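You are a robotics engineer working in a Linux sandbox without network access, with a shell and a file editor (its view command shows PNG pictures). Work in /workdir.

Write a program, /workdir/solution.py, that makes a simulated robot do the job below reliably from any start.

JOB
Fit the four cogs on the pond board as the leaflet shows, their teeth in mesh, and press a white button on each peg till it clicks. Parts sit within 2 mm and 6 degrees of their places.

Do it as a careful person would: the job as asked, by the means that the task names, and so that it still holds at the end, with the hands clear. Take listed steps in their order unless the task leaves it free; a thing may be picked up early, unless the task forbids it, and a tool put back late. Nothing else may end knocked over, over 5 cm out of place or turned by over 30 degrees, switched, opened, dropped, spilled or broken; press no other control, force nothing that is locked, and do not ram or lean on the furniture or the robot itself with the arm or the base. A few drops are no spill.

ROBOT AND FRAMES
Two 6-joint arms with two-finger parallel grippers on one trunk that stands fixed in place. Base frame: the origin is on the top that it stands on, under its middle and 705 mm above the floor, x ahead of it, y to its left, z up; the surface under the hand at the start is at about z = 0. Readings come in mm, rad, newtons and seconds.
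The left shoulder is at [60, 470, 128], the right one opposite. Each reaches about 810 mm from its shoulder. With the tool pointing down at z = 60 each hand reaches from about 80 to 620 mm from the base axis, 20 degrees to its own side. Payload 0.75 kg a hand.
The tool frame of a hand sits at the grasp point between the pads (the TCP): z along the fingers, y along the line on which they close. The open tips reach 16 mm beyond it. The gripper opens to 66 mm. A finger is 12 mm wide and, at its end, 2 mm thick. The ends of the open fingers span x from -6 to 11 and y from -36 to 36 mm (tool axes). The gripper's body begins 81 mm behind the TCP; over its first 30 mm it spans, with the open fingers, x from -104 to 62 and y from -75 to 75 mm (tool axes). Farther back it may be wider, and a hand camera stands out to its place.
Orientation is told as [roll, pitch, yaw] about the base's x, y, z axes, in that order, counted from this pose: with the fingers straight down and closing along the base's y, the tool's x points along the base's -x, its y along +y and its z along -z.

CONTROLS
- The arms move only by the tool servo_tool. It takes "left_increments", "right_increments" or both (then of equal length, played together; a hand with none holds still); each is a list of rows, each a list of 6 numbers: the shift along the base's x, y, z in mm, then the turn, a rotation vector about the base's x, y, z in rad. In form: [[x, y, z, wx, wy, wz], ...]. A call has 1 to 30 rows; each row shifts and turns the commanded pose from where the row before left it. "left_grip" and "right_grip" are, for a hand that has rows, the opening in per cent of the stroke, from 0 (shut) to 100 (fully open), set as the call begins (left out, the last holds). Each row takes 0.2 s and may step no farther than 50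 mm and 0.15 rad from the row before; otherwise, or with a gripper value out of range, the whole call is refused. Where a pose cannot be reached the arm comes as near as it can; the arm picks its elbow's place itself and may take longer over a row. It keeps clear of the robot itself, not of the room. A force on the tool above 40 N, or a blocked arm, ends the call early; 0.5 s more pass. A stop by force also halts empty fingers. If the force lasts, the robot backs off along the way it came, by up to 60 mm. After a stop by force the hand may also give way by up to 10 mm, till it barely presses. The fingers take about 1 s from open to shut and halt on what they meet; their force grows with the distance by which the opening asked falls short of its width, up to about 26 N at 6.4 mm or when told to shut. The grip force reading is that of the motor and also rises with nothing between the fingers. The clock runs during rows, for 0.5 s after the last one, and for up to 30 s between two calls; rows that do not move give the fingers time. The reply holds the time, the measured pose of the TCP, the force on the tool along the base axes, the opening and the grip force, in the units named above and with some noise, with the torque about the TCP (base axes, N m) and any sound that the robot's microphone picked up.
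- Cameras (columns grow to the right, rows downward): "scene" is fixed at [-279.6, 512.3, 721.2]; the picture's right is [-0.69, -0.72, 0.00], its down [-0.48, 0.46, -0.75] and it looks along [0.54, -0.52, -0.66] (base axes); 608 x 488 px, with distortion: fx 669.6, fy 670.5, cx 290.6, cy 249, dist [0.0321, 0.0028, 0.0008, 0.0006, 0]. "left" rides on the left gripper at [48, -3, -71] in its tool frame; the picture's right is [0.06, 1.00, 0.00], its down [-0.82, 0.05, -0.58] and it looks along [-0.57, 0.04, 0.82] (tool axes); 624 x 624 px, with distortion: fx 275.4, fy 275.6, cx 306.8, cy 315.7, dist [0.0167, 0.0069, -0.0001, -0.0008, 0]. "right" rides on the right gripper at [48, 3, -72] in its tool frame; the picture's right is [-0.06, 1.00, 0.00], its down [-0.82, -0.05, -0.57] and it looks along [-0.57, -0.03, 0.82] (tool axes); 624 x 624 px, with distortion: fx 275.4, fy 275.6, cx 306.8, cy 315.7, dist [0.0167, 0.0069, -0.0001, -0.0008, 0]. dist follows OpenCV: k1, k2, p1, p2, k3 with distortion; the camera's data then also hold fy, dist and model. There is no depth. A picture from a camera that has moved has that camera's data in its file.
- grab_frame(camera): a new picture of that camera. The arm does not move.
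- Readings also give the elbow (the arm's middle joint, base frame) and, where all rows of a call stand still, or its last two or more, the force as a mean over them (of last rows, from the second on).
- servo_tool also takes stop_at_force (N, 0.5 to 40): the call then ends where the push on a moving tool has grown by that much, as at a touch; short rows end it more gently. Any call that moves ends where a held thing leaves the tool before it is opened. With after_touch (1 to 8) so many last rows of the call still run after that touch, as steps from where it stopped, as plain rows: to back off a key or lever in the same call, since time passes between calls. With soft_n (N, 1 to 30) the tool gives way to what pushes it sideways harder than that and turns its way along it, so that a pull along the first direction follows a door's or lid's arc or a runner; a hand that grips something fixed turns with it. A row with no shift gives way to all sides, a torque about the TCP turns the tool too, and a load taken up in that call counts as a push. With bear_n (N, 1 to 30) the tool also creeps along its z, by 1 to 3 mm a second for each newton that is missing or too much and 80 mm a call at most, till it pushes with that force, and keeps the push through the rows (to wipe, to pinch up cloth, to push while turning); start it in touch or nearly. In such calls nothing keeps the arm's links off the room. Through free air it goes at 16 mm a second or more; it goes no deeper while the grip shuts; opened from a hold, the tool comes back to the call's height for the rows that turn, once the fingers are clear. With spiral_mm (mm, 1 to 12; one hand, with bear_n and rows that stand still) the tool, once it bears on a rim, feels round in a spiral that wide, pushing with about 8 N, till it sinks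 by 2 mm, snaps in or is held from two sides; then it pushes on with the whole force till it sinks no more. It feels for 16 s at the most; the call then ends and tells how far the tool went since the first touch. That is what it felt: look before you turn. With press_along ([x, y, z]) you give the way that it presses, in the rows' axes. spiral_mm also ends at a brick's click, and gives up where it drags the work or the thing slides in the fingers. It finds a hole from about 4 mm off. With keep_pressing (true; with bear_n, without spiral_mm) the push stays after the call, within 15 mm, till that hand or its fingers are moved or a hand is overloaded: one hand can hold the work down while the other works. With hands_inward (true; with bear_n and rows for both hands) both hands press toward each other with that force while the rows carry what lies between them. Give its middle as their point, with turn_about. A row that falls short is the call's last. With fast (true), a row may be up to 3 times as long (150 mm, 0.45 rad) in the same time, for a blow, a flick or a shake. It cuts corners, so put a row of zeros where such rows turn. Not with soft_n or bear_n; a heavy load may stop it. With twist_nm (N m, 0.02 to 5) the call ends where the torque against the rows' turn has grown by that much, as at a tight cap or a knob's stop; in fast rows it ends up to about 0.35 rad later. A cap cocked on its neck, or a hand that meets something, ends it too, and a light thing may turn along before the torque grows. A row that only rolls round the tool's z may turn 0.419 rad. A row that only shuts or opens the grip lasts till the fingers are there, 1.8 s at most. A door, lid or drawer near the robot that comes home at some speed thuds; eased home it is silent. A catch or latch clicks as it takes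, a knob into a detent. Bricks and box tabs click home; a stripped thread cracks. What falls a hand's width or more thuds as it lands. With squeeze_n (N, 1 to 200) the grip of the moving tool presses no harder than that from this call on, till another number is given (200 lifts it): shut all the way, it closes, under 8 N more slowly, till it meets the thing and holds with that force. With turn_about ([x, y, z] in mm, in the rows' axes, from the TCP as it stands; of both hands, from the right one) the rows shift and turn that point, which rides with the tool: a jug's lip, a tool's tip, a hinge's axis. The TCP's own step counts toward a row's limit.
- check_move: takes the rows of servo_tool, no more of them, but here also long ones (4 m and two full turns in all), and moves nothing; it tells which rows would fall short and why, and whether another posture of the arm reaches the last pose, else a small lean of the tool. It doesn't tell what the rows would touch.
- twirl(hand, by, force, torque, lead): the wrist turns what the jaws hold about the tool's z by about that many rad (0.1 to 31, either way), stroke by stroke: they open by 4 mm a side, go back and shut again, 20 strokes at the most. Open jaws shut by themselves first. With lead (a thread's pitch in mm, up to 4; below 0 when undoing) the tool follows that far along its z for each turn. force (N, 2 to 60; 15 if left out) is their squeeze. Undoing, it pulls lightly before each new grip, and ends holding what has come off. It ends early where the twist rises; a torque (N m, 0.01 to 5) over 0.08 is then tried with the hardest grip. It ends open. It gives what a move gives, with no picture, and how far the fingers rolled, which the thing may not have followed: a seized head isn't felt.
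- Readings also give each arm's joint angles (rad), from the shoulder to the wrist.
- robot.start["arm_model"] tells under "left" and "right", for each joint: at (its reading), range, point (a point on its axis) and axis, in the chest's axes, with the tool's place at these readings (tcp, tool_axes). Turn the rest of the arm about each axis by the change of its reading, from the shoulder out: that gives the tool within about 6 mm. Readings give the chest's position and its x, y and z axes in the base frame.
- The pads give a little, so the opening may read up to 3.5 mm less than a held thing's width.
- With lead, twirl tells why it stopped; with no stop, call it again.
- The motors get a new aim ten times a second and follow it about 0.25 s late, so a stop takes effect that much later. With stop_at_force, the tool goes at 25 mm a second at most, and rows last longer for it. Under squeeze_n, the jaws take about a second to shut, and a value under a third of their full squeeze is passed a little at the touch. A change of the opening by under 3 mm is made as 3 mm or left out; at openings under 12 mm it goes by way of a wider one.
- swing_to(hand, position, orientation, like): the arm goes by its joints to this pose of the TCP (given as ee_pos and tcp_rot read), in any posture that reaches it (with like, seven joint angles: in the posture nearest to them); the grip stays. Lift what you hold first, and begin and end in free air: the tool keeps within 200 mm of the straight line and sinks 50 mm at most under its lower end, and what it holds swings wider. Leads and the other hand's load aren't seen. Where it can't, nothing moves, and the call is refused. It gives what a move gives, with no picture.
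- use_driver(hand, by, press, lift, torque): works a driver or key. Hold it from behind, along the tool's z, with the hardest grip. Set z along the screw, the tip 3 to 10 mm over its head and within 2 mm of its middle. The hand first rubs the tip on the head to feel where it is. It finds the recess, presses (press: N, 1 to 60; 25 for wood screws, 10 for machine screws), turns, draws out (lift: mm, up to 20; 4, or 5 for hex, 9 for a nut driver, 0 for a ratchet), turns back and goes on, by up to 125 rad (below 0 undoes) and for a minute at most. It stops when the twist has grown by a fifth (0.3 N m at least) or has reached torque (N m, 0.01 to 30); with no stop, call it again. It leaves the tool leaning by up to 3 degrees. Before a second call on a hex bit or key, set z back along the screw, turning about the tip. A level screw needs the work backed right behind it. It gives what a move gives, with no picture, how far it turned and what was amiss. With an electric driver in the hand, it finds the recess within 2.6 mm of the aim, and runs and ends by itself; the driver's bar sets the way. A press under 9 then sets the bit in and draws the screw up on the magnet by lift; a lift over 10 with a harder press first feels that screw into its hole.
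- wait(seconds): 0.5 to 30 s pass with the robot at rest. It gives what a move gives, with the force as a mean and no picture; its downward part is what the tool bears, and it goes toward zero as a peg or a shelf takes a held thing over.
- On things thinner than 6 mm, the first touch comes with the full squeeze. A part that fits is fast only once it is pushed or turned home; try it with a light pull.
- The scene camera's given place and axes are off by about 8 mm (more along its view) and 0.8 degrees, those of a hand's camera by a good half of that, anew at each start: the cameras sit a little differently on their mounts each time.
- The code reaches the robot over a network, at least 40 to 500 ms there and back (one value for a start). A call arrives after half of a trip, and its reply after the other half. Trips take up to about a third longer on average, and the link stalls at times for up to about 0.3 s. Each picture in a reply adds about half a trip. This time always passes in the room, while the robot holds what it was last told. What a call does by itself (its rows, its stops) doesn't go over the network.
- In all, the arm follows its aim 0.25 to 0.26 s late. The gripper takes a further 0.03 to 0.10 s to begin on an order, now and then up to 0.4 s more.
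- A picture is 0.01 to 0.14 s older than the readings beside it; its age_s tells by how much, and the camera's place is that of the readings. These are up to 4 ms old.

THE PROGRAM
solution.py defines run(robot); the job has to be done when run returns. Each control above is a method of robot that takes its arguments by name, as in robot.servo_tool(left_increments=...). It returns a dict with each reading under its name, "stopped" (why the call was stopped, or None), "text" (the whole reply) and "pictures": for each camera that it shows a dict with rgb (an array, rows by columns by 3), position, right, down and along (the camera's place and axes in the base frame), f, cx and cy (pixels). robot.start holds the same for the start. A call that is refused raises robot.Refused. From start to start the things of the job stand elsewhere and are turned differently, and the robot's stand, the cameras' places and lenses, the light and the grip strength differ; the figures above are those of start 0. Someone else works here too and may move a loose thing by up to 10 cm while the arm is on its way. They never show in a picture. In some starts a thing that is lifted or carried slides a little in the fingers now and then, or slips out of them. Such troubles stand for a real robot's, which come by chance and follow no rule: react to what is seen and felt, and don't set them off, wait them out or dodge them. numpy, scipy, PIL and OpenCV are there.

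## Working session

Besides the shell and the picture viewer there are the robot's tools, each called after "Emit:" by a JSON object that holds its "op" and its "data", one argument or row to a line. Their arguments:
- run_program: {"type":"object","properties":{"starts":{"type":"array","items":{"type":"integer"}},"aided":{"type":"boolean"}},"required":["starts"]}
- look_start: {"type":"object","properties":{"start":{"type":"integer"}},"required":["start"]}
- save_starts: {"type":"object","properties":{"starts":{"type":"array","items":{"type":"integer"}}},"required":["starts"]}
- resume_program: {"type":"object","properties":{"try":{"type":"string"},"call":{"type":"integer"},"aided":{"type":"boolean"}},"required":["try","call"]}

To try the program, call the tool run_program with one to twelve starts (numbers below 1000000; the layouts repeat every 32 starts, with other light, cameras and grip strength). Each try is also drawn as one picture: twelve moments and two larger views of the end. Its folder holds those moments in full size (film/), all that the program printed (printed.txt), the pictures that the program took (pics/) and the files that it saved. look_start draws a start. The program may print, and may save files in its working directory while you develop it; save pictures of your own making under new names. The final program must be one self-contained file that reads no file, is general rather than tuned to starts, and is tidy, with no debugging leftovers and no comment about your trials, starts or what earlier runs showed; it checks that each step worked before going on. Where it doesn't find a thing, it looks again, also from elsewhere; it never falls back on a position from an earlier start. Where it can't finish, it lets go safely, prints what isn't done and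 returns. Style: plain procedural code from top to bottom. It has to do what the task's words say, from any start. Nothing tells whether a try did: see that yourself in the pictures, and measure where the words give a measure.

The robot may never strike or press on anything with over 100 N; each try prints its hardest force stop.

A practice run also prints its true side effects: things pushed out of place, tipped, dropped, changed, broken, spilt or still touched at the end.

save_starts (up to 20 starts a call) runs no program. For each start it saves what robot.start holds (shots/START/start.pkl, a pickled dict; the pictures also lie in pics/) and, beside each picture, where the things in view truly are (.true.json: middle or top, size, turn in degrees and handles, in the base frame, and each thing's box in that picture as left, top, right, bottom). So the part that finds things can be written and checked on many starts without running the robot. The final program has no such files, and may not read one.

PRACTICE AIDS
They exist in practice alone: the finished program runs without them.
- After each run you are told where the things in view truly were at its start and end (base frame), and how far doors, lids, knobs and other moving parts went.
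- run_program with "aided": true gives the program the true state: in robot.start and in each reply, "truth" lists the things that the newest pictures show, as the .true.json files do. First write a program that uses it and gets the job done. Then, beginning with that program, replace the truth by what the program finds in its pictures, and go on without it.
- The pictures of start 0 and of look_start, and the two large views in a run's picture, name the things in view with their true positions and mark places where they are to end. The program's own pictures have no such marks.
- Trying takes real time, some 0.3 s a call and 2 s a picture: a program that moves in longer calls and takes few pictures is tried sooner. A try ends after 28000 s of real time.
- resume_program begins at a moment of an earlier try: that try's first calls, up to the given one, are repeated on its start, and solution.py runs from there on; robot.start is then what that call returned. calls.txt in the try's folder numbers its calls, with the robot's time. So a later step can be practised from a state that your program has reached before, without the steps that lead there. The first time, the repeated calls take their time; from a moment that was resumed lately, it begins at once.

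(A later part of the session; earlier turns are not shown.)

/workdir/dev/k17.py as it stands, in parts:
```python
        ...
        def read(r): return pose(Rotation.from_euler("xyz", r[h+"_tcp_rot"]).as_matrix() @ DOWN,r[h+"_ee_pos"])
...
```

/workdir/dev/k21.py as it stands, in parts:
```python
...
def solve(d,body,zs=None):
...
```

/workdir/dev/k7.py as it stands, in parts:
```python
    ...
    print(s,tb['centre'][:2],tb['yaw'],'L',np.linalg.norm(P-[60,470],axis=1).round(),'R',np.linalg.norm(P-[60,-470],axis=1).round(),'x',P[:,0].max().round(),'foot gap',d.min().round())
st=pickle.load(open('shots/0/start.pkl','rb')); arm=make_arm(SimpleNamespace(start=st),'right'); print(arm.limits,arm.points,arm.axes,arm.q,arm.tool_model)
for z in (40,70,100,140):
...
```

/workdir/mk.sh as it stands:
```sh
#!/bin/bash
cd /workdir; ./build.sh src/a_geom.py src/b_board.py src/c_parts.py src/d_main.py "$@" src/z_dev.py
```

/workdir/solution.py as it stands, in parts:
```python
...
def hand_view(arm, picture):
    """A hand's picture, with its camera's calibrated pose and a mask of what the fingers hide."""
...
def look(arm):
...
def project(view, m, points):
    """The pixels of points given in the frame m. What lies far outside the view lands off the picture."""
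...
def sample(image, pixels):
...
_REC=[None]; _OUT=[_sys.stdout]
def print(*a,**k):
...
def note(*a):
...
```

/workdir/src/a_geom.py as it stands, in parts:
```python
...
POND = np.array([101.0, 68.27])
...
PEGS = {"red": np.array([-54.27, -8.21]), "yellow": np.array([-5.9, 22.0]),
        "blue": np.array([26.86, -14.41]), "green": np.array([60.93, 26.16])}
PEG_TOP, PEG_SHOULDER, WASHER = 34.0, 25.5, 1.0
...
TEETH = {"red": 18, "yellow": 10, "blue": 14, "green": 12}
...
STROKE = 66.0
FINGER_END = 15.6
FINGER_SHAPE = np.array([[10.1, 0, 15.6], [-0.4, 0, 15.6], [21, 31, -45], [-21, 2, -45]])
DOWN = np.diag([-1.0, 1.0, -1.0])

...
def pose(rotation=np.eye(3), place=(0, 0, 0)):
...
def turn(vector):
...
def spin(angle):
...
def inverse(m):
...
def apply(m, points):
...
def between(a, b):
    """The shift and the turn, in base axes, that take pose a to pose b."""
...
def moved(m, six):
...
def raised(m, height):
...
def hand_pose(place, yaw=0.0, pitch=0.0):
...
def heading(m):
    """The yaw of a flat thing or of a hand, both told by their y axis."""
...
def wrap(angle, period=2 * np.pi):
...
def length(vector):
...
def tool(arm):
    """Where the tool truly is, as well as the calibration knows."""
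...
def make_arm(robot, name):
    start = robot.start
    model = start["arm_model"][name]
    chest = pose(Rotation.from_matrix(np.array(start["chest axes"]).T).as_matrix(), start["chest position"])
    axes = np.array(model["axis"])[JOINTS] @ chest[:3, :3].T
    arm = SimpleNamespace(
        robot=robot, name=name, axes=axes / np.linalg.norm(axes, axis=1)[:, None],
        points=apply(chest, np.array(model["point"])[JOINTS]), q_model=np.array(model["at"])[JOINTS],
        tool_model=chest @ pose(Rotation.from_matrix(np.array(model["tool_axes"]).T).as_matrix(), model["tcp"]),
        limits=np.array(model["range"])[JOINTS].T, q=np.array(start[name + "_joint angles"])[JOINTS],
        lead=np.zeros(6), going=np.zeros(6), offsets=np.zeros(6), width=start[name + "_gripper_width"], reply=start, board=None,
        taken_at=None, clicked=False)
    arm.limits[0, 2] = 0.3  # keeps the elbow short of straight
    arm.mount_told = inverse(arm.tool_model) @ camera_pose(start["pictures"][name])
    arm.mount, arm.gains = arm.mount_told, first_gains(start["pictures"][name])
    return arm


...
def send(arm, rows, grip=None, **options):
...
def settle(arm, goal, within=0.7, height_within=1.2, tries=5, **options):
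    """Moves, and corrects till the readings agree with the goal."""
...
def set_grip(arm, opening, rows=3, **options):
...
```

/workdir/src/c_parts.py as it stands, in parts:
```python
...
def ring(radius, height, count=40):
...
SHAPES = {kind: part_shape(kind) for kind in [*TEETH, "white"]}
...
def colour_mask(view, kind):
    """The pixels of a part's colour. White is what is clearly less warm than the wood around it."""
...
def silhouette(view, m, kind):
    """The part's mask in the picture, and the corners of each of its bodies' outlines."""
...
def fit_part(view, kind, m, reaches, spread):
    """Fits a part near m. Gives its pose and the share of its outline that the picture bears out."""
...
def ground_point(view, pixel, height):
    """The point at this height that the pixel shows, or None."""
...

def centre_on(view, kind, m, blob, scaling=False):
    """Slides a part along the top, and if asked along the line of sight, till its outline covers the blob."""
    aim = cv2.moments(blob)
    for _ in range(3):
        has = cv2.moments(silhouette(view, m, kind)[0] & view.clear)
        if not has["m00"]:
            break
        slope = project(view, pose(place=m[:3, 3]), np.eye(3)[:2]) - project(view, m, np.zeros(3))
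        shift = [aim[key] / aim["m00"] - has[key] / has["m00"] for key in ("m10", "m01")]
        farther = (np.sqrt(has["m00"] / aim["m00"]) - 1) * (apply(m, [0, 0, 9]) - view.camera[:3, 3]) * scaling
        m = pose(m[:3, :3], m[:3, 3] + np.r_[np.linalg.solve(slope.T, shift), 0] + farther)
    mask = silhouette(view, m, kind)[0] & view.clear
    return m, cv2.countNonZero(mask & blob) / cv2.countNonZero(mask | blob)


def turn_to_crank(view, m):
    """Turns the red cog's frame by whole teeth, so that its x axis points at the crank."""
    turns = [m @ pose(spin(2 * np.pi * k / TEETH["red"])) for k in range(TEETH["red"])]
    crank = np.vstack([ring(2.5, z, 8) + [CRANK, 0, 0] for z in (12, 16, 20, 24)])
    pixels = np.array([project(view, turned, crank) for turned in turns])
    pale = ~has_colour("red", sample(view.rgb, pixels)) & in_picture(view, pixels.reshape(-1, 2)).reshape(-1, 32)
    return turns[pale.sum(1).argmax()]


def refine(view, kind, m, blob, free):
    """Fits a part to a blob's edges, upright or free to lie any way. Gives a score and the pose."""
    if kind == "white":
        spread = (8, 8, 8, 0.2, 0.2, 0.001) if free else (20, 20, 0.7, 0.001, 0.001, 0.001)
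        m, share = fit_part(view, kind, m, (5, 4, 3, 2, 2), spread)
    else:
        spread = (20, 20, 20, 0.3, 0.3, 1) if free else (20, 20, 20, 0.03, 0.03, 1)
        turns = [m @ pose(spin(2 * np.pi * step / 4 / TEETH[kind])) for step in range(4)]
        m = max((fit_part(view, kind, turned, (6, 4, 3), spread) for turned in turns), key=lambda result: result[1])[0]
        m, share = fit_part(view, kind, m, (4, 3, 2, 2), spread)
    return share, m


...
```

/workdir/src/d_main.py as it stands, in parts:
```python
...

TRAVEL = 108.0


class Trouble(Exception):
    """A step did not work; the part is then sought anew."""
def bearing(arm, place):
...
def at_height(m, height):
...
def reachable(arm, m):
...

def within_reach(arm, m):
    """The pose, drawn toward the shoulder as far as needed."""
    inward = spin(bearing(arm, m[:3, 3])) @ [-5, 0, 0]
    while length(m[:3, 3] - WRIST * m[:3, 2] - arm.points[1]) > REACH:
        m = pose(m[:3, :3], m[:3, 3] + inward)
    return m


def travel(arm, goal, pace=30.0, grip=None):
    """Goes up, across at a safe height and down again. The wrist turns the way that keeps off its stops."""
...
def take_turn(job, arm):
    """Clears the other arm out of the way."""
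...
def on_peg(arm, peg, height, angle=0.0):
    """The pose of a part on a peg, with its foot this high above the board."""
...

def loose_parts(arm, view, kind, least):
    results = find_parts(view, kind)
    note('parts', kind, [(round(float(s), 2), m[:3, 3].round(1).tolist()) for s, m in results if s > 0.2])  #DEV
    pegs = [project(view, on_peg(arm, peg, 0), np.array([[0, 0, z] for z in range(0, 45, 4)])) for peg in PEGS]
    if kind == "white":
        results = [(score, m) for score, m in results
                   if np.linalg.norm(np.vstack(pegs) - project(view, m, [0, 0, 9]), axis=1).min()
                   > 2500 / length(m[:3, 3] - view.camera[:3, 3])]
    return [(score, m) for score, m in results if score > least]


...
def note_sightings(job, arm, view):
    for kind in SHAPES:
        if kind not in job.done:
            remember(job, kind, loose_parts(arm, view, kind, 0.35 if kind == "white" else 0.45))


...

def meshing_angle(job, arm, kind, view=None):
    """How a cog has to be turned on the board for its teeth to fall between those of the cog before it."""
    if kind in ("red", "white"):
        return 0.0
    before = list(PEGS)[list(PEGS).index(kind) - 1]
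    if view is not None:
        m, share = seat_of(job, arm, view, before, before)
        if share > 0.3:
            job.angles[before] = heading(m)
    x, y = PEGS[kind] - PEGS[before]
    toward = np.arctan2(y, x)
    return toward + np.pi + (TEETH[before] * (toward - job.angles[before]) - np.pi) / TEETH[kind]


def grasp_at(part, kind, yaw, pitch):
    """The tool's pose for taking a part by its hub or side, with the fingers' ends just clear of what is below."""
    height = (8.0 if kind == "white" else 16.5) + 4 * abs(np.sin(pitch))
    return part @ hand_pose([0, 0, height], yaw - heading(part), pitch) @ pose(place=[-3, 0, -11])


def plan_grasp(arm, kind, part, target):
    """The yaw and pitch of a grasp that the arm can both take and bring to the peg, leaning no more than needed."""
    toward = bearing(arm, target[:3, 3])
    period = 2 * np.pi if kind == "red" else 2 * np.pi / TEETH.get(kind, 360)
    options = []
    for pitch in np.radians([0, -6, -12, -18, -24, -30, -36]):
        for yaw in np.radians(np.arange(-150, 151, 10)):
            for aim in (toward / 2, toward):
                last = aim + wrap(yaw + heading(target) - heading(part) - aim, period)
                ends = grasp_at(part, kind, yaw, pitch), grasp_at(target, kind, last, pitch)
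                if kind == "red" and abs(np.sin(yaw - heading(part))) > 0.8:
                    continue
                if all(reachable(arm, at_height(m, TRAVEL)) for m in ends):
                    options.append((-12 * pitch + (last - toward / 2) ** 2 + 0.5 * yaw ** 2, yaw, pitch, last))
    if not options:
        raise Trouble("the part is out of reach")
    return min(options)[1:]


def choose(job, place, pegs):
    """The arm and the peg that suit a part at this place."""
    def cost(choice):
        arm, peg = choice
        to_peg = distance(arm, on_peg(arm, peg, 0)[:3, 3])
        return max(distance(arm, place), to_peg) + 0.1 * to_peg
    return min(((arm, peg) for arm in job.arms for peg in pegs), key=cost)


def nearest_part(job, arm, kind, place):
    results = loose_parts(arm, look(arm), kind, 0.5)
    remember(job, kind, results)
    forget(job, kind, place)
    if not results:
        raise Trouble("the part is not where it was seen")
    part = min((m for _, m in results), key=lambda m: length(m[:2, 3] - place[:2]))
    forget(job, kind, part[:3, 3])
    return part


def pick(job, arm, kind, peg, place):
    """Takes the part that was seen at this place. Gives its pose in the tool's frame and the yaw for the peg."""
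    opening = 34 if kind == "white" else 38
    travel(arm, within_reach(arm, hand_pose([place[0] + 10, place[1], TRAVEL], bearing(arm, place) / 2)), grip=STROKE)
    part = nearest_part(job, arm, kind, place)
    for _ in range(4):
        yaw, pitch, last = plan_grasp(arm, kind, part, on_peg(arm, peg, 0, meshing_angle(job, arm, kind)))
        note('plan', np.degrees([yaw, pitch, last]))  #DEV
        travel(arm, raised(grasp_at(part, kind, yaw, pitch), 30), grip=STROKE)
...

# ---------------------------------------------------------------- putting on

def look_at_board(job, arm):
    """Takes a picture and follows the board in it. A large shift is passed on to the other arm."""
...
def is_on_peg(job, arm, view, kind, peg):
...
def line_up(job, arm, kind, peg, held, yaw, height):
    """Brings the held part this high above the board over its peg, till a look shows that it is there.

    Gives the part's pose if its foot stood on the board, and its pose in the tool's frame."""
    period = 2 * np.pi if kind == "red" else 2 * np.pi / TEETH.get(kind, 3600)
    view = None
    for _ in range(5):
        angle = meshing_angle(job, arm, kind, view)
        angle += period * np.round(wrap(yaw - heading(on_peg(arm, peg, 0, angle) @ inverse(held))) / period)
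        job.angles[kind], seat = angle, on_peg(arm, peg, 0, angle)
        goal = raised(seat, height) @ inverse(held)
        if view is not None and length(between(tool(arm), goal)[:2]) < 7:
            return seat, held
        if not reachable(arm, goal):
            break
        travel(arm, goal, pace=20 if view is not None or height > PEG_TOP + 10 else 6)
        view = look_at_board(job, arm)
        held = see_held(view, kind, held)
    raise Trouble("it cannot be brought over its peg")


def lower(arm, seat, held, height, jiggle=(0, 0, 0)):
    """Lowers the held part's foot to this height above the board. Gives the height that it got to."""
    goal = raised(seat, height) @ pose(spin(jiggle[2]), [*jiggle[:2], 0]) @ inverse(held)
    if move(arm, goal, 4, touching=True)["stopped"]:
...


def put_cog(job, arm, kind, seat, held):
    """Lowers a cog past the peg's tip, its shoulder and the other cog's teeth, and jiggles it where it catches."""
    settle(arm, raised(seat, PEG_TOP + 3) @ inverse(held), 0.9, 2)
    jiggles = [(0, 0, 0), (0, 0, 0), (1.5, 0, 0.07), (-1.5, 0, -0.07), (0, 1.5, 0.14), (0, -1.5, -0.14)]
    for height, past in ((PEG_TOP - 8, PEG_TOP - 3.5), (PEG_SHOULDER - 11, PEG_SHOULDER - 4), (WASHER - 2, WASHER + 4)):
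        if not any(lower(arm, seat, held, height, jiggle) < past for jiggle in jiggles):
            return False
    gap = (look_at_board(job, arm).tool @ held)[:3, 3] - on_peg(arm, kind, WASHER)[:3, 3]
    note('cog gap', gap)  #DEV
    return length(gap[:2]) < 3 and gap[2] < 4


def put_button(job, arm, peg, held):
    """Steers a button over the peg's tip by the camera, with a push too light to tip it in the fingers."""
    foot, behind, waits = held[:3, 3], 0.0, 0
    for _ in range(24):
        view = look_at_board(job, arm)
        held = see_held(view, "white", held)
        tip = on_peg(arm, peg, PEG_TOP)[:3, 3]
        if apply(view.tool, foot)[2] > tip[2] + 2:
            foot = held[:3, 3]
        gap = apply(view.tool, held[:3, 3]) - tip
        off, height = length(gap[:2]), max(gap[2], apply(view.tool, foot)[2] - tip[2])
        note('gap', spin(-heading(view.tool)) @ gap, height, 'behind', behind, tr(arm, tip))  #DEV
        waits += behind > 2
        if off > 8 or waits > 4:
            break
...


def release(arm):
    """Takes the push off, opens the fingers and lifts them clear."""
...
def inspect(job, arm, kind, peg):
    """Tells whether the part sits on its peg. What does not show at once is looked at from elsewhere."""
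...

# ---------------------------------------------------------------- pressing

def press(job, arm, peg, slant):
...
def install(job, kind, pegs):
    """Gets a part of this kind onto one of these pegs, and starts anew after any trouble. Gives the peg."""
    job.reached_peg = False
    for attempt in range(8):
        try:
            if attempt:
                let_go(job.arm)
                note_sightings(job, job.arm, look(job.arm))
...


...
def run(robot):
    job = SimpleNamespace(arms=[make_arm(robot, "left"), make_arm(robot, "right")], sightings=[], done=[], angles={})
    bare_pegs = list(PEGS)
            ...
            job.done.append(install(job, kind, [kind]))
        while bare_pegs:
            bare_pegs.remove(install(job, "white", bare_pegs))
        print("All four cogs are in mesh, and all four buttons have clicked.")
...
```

View /workdir/view/a.png

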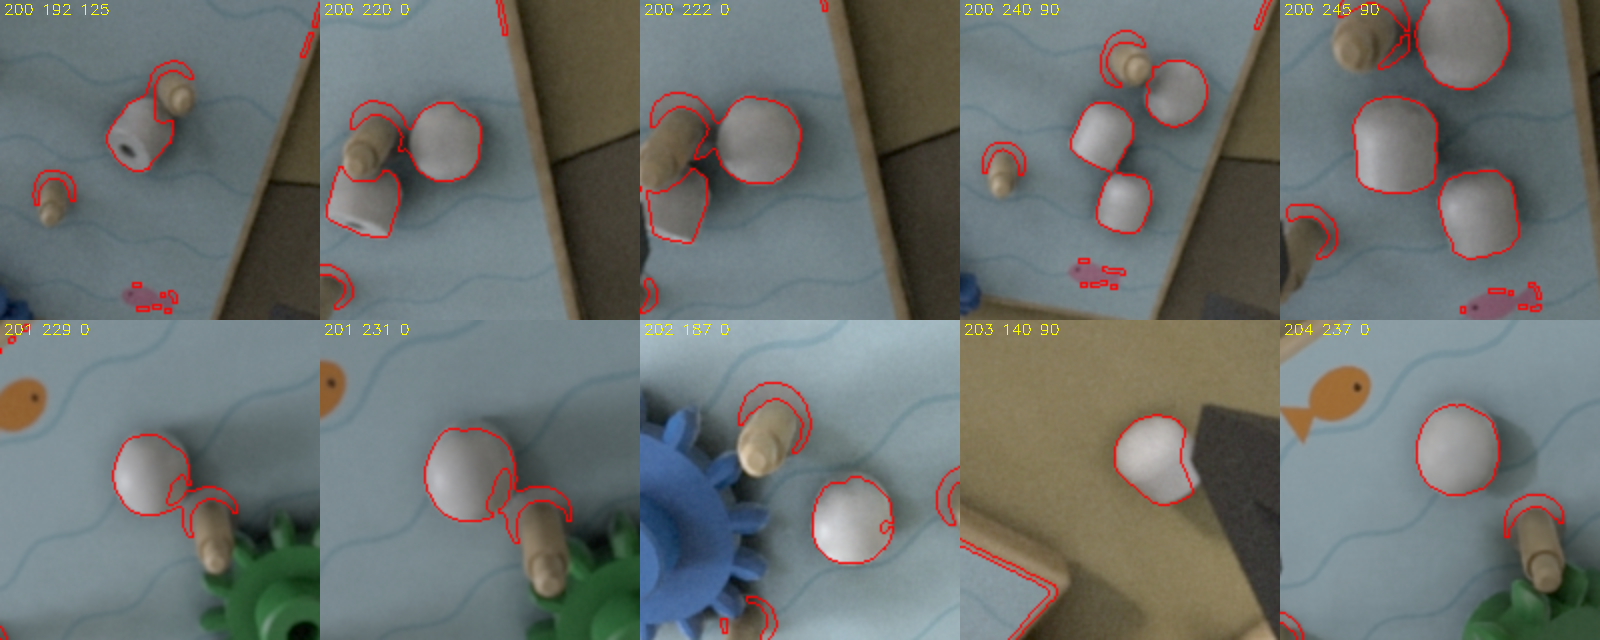

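```bash
cd /workdir; python3 - <<'E'
import pickle,numpy as np
st=pickle.load(open('shots/0/start.pkl','rb')); print(np.round(st['arm_model']['left']['range'],2).tolist())
s=open('src/c_parts.py').read()
i=s.index('def centre_on'); j=s.index('def turn_to_crank'); k=s.index('def refine')
s=s[:i]+'''def overlap(view, kind, m, blob):
    mask = silhouette(view, m, kind)[0] & view.clear
    return cv2.countNonZero(mask & blob) / cv2.countNonZero(mask | blob)


def centre_on(view, kind, m, blob, any_height=False):
    """Slides a part along the top, and if asked along the line of sight, till its outline covers the blob."""
    aim = cv2.moments(blob)
    for _ in range(3):
        has = cv2.moments(silhouette(view, m, kind)[0] & view.clear)
        if not has["m00"]:
            break
        slope = project(view, pose(place=m[:3, 3]), np.eye(3)[:2]) - project(view, m, np.zeros(3))
        shift = [aim[key] / aim["m00"] - has[key] / has["m00"] for key in ("m10", "m01")]
        farther = (np.sqrt(has["m00"] / aim["m00"]) - 1) * (apply(m, [0, 0, 9]) - view.camera[:3, 3])
        m = pose(m[:3, :3], m[:3, 3] + np.r_[np.linalg.solve(slope.T, shift), 0] + any_height * farther)
    return m


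'''+s[j:k]+'''def fit_to_blob(view, kind, m, blob, any_way=False):
    """Fits a part to the edges around a blob. Gives a score from 0 to 1, and the pose."""
    if kind == "white":
        spread = (8, 8, 8, 0.2, 0.2, 0.001) if any_way else (20, 20, 0.7, 0.001, 0.001, 0.001)
        m, share = fit_part(view, kind, m, (5, 4, 3, 2, 2), spread)
        return share * overlap(view, kind, m, blob), m
    spread = (20, 20, 20, 0.3, 0.3, 1) if any_way else (20, 20, 20, 0.03, 0.03, 1)
    turns = [m @ pose(spin(2 * np.pi * step / 4 / TEETH[kind])) for step in range(4)]
    m = max((fit_part(view, kind, turned, (6, 4, 3), spread) for turned in turns), key=lambda result: result[1])[0]
    m, share = fit_part(view, kind, m, (4, 3, 2, 2), spread)
    return share, m


def hole_evidence(view, kind, m):
    """Above zero if the part's hole shows where this pose puts it, below zero if it should and does not."""
    sight = apply(inverse(m), view.camera[:3, 3])
    facing = sight[2] / length(sight)
    if kind == "white" and facing > 0:
        return 0.0
    hole, rim = (sample(view.rgb, project(view, m, ring(radius, 24 * (facing > 0), 16))[None])[0]
                 for radius in (1.2, 7))
    steps = np.maximum(rim - hole.mean(0), 0) if kind == "white" else rim - hole.mean(0)
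    contrast = np.sort(np.linalg.norm(steps, axis=1))[1] / (length(rim.mean(0)) + 5)
    return (min(6 * contrast, 1) - 0.4) * min(2 * abs(facing), 1)


def standing_part(view, kind, place, blob):
    """The fit, if any, of a part that stands upright on a tray or on the top."""
    m = centre_on(view, kind, pose(place=[*place[:2], 6]), blob)
    return [fit_to_blob(view, kind, m, blob)] if overlap(view, kind, m, blob) > 0.4 else []


def fallen_part(view, kind, place, blob):
    """The best fit, if any, among all the ways in which a part may come to rest after a fall."""
    def possible(m):
        return -15 < apply(m, [0, 0, 9])[2] < 70 and m[2, 2] > (-0.985 if kind == "white" else -0.85)

    if not possible(centre_on(view, kind, pose(place=place - [0, 0, 9]), blob, True) @ pose(place=[0, 0, 0])):
        return []
    tilts = (90, 125, 162) if kind == "white" else (20, 45, 133)
    leans = [np.eye(3)] + [turn(np.radians(tilt) * spin(k * np.pi / 6)[:, 0]) for tilt in tilts for k in range(12)]
    guesses = [centre_on(view, kind, pose(lean, place - 9 * lean[:, 2]), blob, True) for lean in leans]
    guesses[1:] = sorted(guesses[1:], key=lambda m: -overlap(view, kind, m, blob))
    fits = [fit_to_blob(view, kind, m, blob, True) for m in guesses[:12] if overlap(view, kind, m, blob) > 0.55]
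    fits = [(score, m) for score, m in fits + standing_part(view, kind, place, blob) if possible(m)]
    return sorted(fits, key=lambda f: f[0] + 0.3 * hole_evidence(view, kind, f[1]) + 0.05 * (f[1][2, 2] > 0.99))[-1:]


def find_parts(view, kind, fallen):
    """All parts of this kind in the picture, as (score, pose)."""
    _, labels, stats, centres = cv2.connectedComponentsWithStats(colour_mask(view, kind))
    results = []
    for k in np.flatnonzero(stats[1:, cv2.CC_STAT_AREA] > 60) + 1:
        place = ground_point(view, centres[k], 14.0)
        if place is not None and 60 < place[0] < 500 and abs(place[1]) < 640:
            results += (fallen_part if fallen else standing_part)(view, kind, place, (labels == k).astype(np.uint8))
    return [(score, turn_to_crank(view, m) if kind == "red" else m) for score, m in results]
'''
s=s.replace('''    if not possible(centre_on(view, kind, pose(place=place - [0, 0, 9]), blob, True) @ pose(place=[0, 0, 0])):
        return []
''','''    if not 0.3 < blob.sum() / max(silhouette(view, pose(place=place), kind)[0].sum(), 1) < 3:
        return []
''')
open('src/c_parts.py','w').write(s)

s=open('src/d_main.py').read()
def rep(a,b):
    global s
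    assert s.count(a)==1,(s.count(a),a)
    s=s.replace(a,b)
rep('''def loose_parts(arm, view, kind, least):
    results = find_parts(view, kind)
    note('parts', kind, [(round(float(s), 2), m[:3, 3].round(1).tolist()) for s, m in results if s > 0.2])  #DEV
''','''def loose_parts(job, arm, view, kind, least):
    """The parts of this kind in the picture, but for buttons on pegs. After a trouble they may lie any way."""
    results = find_parts(view, kind, job.troubles > 0 and kind == job.kind)
    note('parts', kind, [(round(float(s), 2), m[:3, 3].round(1).tolist(), int(np.degrees(np.arccos(min(m[2, 2], 1))))) for s, m in sorted(results, key=lambda r: -r[0]) if s > 0.2])  #DEV
''')
rep("loose_parts(arm, view, kind, 0.35 if","loose_parts(job, arm, view, kind, 0.35 if")
rep("loose_parts(arm, look(arm), kind, 0.5)","loose_parts(job, arm, look(arm), kind, 0.45)")
rep('''def within_reach(arm, m):''','''def clears_things(arm, m):
    """Whether the gripper's body stays above the loose parts and, over the board, above the pegs."""
    corners = apply(m, GRIPPER_BODY)
    over_board = (np.abs(apply(inverse(arm.board), corners)[:, :2]) < POND + 20).all(1)
    return (corners[:, 2] > np.where(over_board, 66, 36)).all()


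def within_reach(arm, m):''')
i=s.index('def meshing_angle'); j=s.index('def grasp_at')
s=s[:i]+'''def meshing_angle(angles, kind):
    """How a cog has to be turned on the board for its teeth to fall between those of the cog before it."""
    if kind in ("red", "white"):
        return 0.0
    before = list(PEGS)[list(PEGS).index(kind) - 1]
    x, y = PEGS[kind] - PEGS[before]
    toward = np.arctan2(y, x)
    return toward + np.pi + (TEETH[before] * (toward - angles[before]) - np.pi) / TEETH[kind]


def period_of(kind):
    """The turn after which a part looks the same."""
    return 2 * np.pi / (1 if kind == "red" else TEETH.get(kind, 3600))


'''+s[j:]
i=s.index('def plan_grasp'); j=s.index('def choose')
s=s[:i]+'''def plan_grasp(arm, kind, part, target, best_yaw):
    """A grasp's yaw and pitch, and its yaw at the target, that the arm reaches with no more lean than needed."""
    toward = bearing(arm, target[:3, 3])
    options = []
    for pitch in np.radians([0, -6, -12, -18, -24, -30, -36]):
        for yaw in np.radians(np.arange(-150, 151, 10)):
            if kind == "red" and abs(np.sin(yaw - heading(part))) > 0.8:  # a finger would meet the crank
                continue
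            grasp = grasp_at(part, kind, yaw, pitch)
            for aim in (toward / 2, toward):
                last = aim + wrap(yaw + heading(target) - heading(part) - aim, period_of(kind))
                ends = grasp, grasp_at(target, kind, last, pitch)
                if all(reachable(arm, at_height(m, TRAVEL)) for m in ends) and clears_things(arm, grasp):
                    cost = -12 * pitch + (last - toward / 2) ** 2 + 0.5 * (yaw - best_yaw) ** 2
                    options.append((cost, yaw, pitch, last))
    if not options:
        raise Trouble("it is out of reach")
    return min(options)[1:]


'''+s[j:]
i=s.index('def pick('); j=s.index('# ---------------------------------------------------------------- putting on')
s=s[:i]+'''def grip(arm, grasp, way_in, opening, width):
    """Comes down the given way to the grasp and shuts the fingers, which should then be this far apart."""
    settle(arm, moved(grasp, np.r_[-22 * way_in, 0, 0, 0]), 1.5, 3, grip=opening)
    if settle(arm, grasp, 1.3, 1.0, pace=8)["stopped"] or length(between(tool(arm), grasp)[:3]) > 5:
        raise Trouble("the fingers met something")
    before = tool(arm)
    set_grip(arm, 0, 4)
    note('width', arm.width, between(grasp, before)[:3])  #DEV
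    if abs(arm.width - width) > 2.5:
        raise Trouble("the fingers did not close on it")
    return before


def stand_up(arm, kind, part):
    """Grips a part that lies tipped over, leans it toward upright and lets it topple onto its foot.

    A button is taken by its sides, a cog by the upper edge of its disc."""
    tilt = np.arccos(part[2, 2])
    level = np.cross([0, 0, 1], part[:3, 2]) / np.sin(tilt)
    yaw = np.arctan2(-level[0], level[1])
    if kind == "white":
        point, beyond, firsts = apply(part, [0, 0, 8]), 4, np.radians(np.arange(-10, 41, 5))
    else:
        point = apply(part, [0, 0, 4.5]) + max(2 * TEETH[kind] - 11, 13) * np.cross(part[:3, 2], level)
        yaw, beyond, firsts = yaw + np.pi / 2, 0, [tilt - np.pi / 2]
    corners, options = np.vstack(SHAPES[kind]), []
    for facing in (yaw, yaw + np.pi):
        for first in firsts:
            grasp = pose(turn(first * level), point) @ hand_pose([0, 0, 0], facing)
            grasp = grasp @ pose(place=[-4, 0, beyond - FINGER_END])
            for last in np.radians(np.arange(-40, 11, 5)):
                swing = pose(turn((last - first) * level), point) @ pose(place=-point)
                drop = apply(swing @ part, corners)[:, 2].min() - apply(part, corners)[:, 2].min()
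                end = raised(swing @ grasp, 2 - drop)
                if all(reachable(arm, m) and clears_things(arm, m) for m in (grasp, end)):
                    cost = max(tilt + last - first, 0.45 if kind == "white" else 1.05) + 0.1 * (first ** 2 + last ** 2)
                    options.append((cost + 0.02 * abs(wrap(facing)), grasp, end))
    if not options:
        raise Trouble("it lies tipped over, out of reach")
    _, grasp, end = min(options, key=lambda option: option[0])
    note('STAND UP', np.degrees(tilt), 'by', np.degrees(length(between(grasp, end)[3:])), grasp[:3, 2], end[:3, 2])  #DEV
    travel(arm, grasp @ pose(place=[0, 0, -30]))
    grip(arm, grasp, grasp[:3, 2], *((32, 17) if kind == "white" else (24, 8)))
    for goal in (raised(grasp, 20), raised(end, 20), end):
        move(arm, goal, 8)
    set_grip(arm, 40 if kind == "white" else STROKE)
    move(arm, raised(end @ pose(place=[0, 0, -25]), 15), 12)


def find_upright(job, arm, kind, place, yaw):
    """The pose of the part near this place, as seen from above. One that lies tipped over is stood up first."""
    for _ in range(4):
        for height in (TRAVEL, 82) if job.troubles else (TRAVEL,):
            stand = hand_pose([*place[:2], height], bearing(arm, place) / 2 + yaw) @ pose(place=[-10, 0, 0])
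            travel(arm, within_reach(arm, stand), grip=STROKE)
            part = nearest_part(job, arm, kind, place)
            place = part[:3, 3]
        if part[2, 2] > 0.68:
            return part
        stand_up(arm, kind, part)
    raise Trouble("it cannot be stood up")


def pick(job, arm, kind, peg, place):
    """Takes the part that was seen at this place. Gives its pose in the tool's frame and the yaw for the peg."""
    best_yaw = (0, 0, 1.1, -1.1)[job.troubles % 4]
    part = find_upright(job, arm, kind, place, best_yaw)
    for _ in range(4):
        if part[2, 2] < 0.68:
            raise Trouble("it lies tipped over")
        target = on_peg(arm, peg, 0, meshing_angle(job.angles, kind))
        yaw, pitch, last = plan_grasp(arm, kind, levelled(part, kind), target, best_yaw)
        note('plan', np.degrees([yaw, pitch, last]))  #DEV
        travel(arm, raised(grasp_at(levelled(part, kind), kind, yaw, pitch), 30), grip=STROKE)
        before, part = part, nearest_part(job, arm, kind, part[:3, 3])
        if length(between(before, part)[:2]) < 8 and length(part[:3, 2] - before[:3, 2]) < 0.35:
            break
    else:
        raise Trouble("it does not stay put")
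    part = levelled(part, kind)
    arm.taken_at = grip(arm, grasp_at(part, kind, yaw, pitch), -part[:3, 2], *GRIPS[kind == "white"])
    held = inverse(arm.taken_at) @ part
    note('at grasp', [0], held[:3, 3])  #DEV
    held[1, 3] = 0
    if move(arm, moved(tool(arm), np.r_[25 * part[:3, 2], 0, 0, 0]), 8)["stopped"]:
        raise Trouble("the lift was stopped")
    return see_held(look(arm), kind, held), last


def levelled(part, kind):
    """The pose without its tilt, unless it is that of a cog that clearly leans on something."""
    return part if kind != "white" and part[2, 2] < 0.995 else pose(spin(heading(part)), part[:3, 3])


def see_held(view, kind, *guesses):
    """Where the part sits in the fingers. A short search keeps off other things' edges, a long one follows a slide."""
    spread = (9, 9, 9, 0.003, 0.003, 0.003) if kind == "white" else (5, 5, 5, 0.1, 0.1, 0.3)
    first = view.tool @ guesses[0]
    tries = [(first, (6, 4, 2, 2)), (first @ pose(place=[0, 0, -6]), (6, 4, 2, 2))]
    tries += [(view.tool @ guess, (2, 2, 2)) for guess in guesses]
    m, share = max((fit_part(view, kind, m, reaches, spread) for m, reaches in tries),
                   key=lambda result: result[1] - 0.015 * length(between(first, result[0])[:3]))
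    m = inverse(view.tool) @ m
    note('held', share, m[:3, 3], between(guesses[0], m) * [1, 1, 1, 57, 57, 57])  #DEV
    if share < 0.25:
        raise Trouble("it is not seen in the fingers")
    return m


'''+s[j:]
rep('''    period = 2 * np.pi if kind == "red" else 2 * np.pi / TEETH.get(kind, 3600)
    view = None
    for _ in range(5):
        angle = meshing_angle(job, arm, kind, view)
''','''    period, view = period_of(kind), None
    for _ in range(5):
        angle = meshing_angle(job.angles, kind)
''')
rep('''        held = see_held(view, kind, held)
    raise''','''        held = see_held(view, kind, held)
        if kind != "white":
            for other in job.done[-1:]:
                is_on_peg(job, arm, view, other, other)
    raise''')
i=s.index('def lower('); j=s.index('    gap = (look_at_board(job, arm).tool @ held)')
s=s[:i]+'''def put_cog(job, arm, kind, seat, held):
    """Lowers a cog past the peg's tip, its shoulder and the other cog's teeth, and jiggles it where it catches."""
    settle(arm, raised(seat, PEG_TOP + 3) @ inverse(held), 0.9, 2)
    jiggles = [(0, 0, 0), (0, 0, 0), (1.5, 0, 0.07), (-1.5, 0, -0.07), (0, 1.5, 0.14), (0, -1.5, -0.14)]
    for height, past in ((PEG_TOP - 8, PEG_TOP - 3.5), (PEG_SHOULDER - 11, PEG_SHOULDER - 4), (WASHER - 2, WASHER + 4)):
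        for x, y, angle in jiggles:
            if move(arm, seat @ pose(spin(angle), [x, y, height]) @ inverse(held), 4, touching=True)["stopped"]:
                raise Trouble("it was stopped on its way down")
            note('lag', height, (inverse(seat) @ tool(arm) @ held)[:3, 3], arm.reply[arm.name + '_ft_force'])  #DEV
            if (tool(arm) @ held)[2, 3] > seat[2, 3] + past:
                held = see_held(look(arm), kind, held)  # it may have slid in the fingers
            if (tool(arm) @ held)[2, 3] <= seat[2, 3] + past:
                break
        else:
            return False
'''+s[j:]
rep('''    foot, behind, waits = held[:3, 3], 0.0, 0
    for _ in range(24):
        view = look_at_board(job, arm)
        held = see_held(view, "white", held)
''','''    free, board, behind, waits = held, arm.board, 0.0, 0
    for _ in range(24):
        view = look_at_board(job, arm)
        held = see_held(view, "white", held, free)
''')
rep('''        if apply(view.tool, foot)[2] > tip[2] + 2:
            foot = held[:3, 3]
        gap = apply(view.tool, held[:3, 3]) - tip
''','''        if (view.tool @ free)[2, 3] > tip[2] + 2:
            free = held
        foot, gap = free[:3, 3], (view.tool @ held)[:3, 3] - tip
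''')
rep("if off > 8 or waits > 4:","if off > 8 or waits > 4 or length(between(board, arm.board)[:2]) > 2.5:")
rep('''# ---------------------------------------------------------------- pressing
''','''def true_up(job):
    """Looks at each cog once more, and turns back one that the fitting of the others has turned."""
    angles = {}
    for kind in PEGS:
        angles[kind] = meshing_angle(angles, kind)
        for _ in range(3):
            if not inspect(job, job.arm, kind, kind):
                raise Trouble(f"the {kind} cog is no longer on its peg")
            error = wrap(job.angles[kind] - angles[kind], period_of(kind))
            note('angle', kind, np.degrees(error))  #DEV
            if abs(error) < 0.06:
                break
            arm, _ = choose(job, on_peg(job.arm, kind, 0)[:3, 3], [kind])
            take_turn(job, arm)
            inspect(job, arm, kind, kind)
            cog = on_peg(arm, kind, WASHER + 1, job.angles[kind])
            yaw, pitch, _ = plan_grasp(arm, kind, cog, cog, bearing(arm, cog[:3, 3]))
            travel(arm, raised(grasp_at(cog, kind, yaw, pitch), 30))
            look_at_board(job, arm)
            cog = on_peg(arm, kind, WASHER + 1, job.angles[kind])
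            grip(arm, grasp_at(cog, kind, yaw, pitch), -cog[:3, 2], *GRIPS[False])
            move(arm, cog @ pose(spin(-error)) @ inverse(cog) @ tool(arm), touching=True)
            job.angles[kind] -= error
            release(arm)


# ---------------------------------------------------------------- pressing
''')
rep('''    job.reached_peg = False
    for attempt in range(8):
        try:
            if attempt:
''','''    job.kind, job.reached_peg = kind, False
    for job.troubles in range(10):
        try:
            if job.troubles:
''')
rep("sightings=[], done=[], angles={})","sightings=[], done=[], angles={}, troubles=0)")
rep('''        while bare_pegs:
''','''        true_up(job)
        while bare_pegs:
''')
rep('''TRAVEL = 108.0
''','''TRAVEL = 108.0
GRIPS = (38, 20.6), (34, 17)
''')
open('src/d_main.py','w').write(s)
s=open('src/a_geom.py').read()
s=s.replace("DOWN = np.diag","GRIPPER_BODY = np.array([[x, y, -81] for x in (-104, -20, 62) for y in (-75, 0, 75)])\nDOWN = np.diag")
open('src/a_geom.py','w').write(s)
E
cat > src/x_drop.py <<'E'


import random as _random
_move, _pick = move, pick
_DROP = {'at': None, 'n': {}}
def pick(job, arm, kind, peg, place):
    r = _pick(job, arm, kind, peg, place)
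    key = (kind, peg)
    _DROP['at'] = None
    if not job.troubles and _random.random() < 0.7:
        _DROP['at'] = _random.choice([0.05, _random.random(), _random.random(), _random.uniform(0.6, 1)])
        _DROP['kind'] = kind
    return r
def move(arm, goal, *a, **k):
    way = between(tool(arm), goal)
    if _DROP['at'] is not None and arm.taken_at is not None and length(way[:2]) > 60:
        f, _DROP['at'] = _DROP['at'], None
        _move(arm, moved(tool(arm), way * f), *a, **k)
        send(arm, [np.r_[way[:3] / length(way[:3]) * 12 * (0.1 < f < 0.8), 0, 0, 0]] * 3, 40)
        r = set_grip(arm, 0, 6)
        kind = _DROP['kind']
        arm.robot.grab_frame(camera='scene')
        T = [t for t in _REC[0].log[-1][2].get('truth', []) if t['name'] == ('peg button' if kind == 'white' else kind + ' cog')]
        note('DROP', kind, round(f, 2), [(t['centre'], t['tilt']) for t in T if t['centre'][2] < 52])
        return dict(r, stopped='dropped')
    return _move(arm, goal, *a, **k)
E
./mk.sh src/x_drop.py; python3 -m pyflakes solution.py 2>&1 | head -5; python3 -c "import solution"
cat > dev/k35.py <<'E'
import sys,pickle,time; sys.path[:0]=['.','dev']
import solution as S
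from solution import *
from multiprocessing import Pool
S.note=lambda *a:None
D=pickle.load(open('/tmp/drop.pkl','rb'))
def one(k):
    run,n,kind,c,tilt,arm,pic,T=D[k]; v=hand_view(arm,pic); t0=time.time()
    R=find_parts(v,kind,True); ts=[t for t in T if t['name']==('peg button' if kind=='white' else kind+' cog')]
    false=[(round(s,2),m[:3,3].round().tolist()) for s,m in R if s>.35 and all(length(m[:2,3]-t['centre'][:2])>30 for t in ts)]
    R=[(s,m) for s,m in R if length(m[:2,3]-c[:2])<30]
    msg=f'FALSE {false}' if false else ''
    if not R: msg+=' none'
    else:
        s,m=max(R,key=lambda r:r[0]); t=np.degrees(np.arccos(m[2,2])); dz=apply(m,[0,0,9 if kind=='white' else 14 if kind=='red' else 12])[2]-c[2]
        if abs(t-tilt)>12 or abs(dz)>(3 if k%3==2 else 12) or s<.45: msg+=f' got {t:.0f} dz {dz:.1f} s {s:.2f}'
    return (f'{run} {n} {k%3} {kind} {tilt} z{c[2]} '+msg if msg else None),time.time()-t0
if __name__=='__main__':
    with Pool(2) as P: R=P.map(one,range(len(D)))
    print('\n'.join(r[0] for r in R if r[0])); print(np.mean([r[1] for r in R]),max(r[1] for r in R))
E
OMP_NUM_THREADS=1 python3 dev/k35.py
```

```text
[[-3.05, 3.05], [-1.82, 1.22], [0.0, 0.0], [0.03, 3.11], [-3.05, 3.05], [-1.83, 2.2], [-3.05, 3.05]]
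python3.13: No module named pyflakes
200 59 0 red 0 z20.0 FALSE [(0.4, [462.0, -268.0, 28.0])]
200 116 0 blue 133 z34.0  got 126 dz -40.5 s 0.35
200 121 2 blue 133 z34.0  got 131 dz -15.1 s 0.33
200 192 0 white 125 z28.0 FALSE [(0.39, [266.0, -118.0, 5.0])] got 106 dz -4.2 s 0.46
200 220 1 white 0 z27.0  got 62 dz 9.3 s 0.40
200 222 2 white 0 z27.0  got 71 dz 9.3 s 0.29
200 240 0 white 90 z27.0  got 3 dz -3.7 s 0.83
200 245 2 white 90 z27.0  got 1 dz 0.1 s 0.97
201 229 1 white 0 z27.0 FALSE [(0.58, [283.0, -112.0, 13.0])]
201 231 2 white 0 z27.0  got 79 dz -8.3 s 0.40
202 84 0 green 139 z34.0  got 135 dz -1.8 s 0.31
202 187 2 white 0 z27.0 FALSE [(0.69, [248.0, -69.0, 22.0])]
202 207 0 white 0 z27.0 FALSE [(0.66, [241.0, -55.0, 42.0])]
203 134 0 white 90 z9.0  got 97 dz 12.4 s 0.71
203 137 1 white 90 z9.0  got 10 dz -1.0 s 0.75
203 140 2 white 90 z9.0  got 13 dz 2.0 s 0.80
203 209 0 white 90 z9.0  got 109 dz -12.7 s 0.85
203 214 2 white 90 z9.0  got 98 dz -3.6 s 0.82
203 235 2 white 0 z15.0 FALSE [(0.38, [263.0, 469.0, 68.0])]
204 232 0 white 0 z27.0 FALSE [(0.49, [230.0, 327.0, -5.0])]
205 209 0 white 0 z15.0 FALSE [(0.36, [266.0, 46.0, 6.0])]
0.8430375340912077 2.202228307723999
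```

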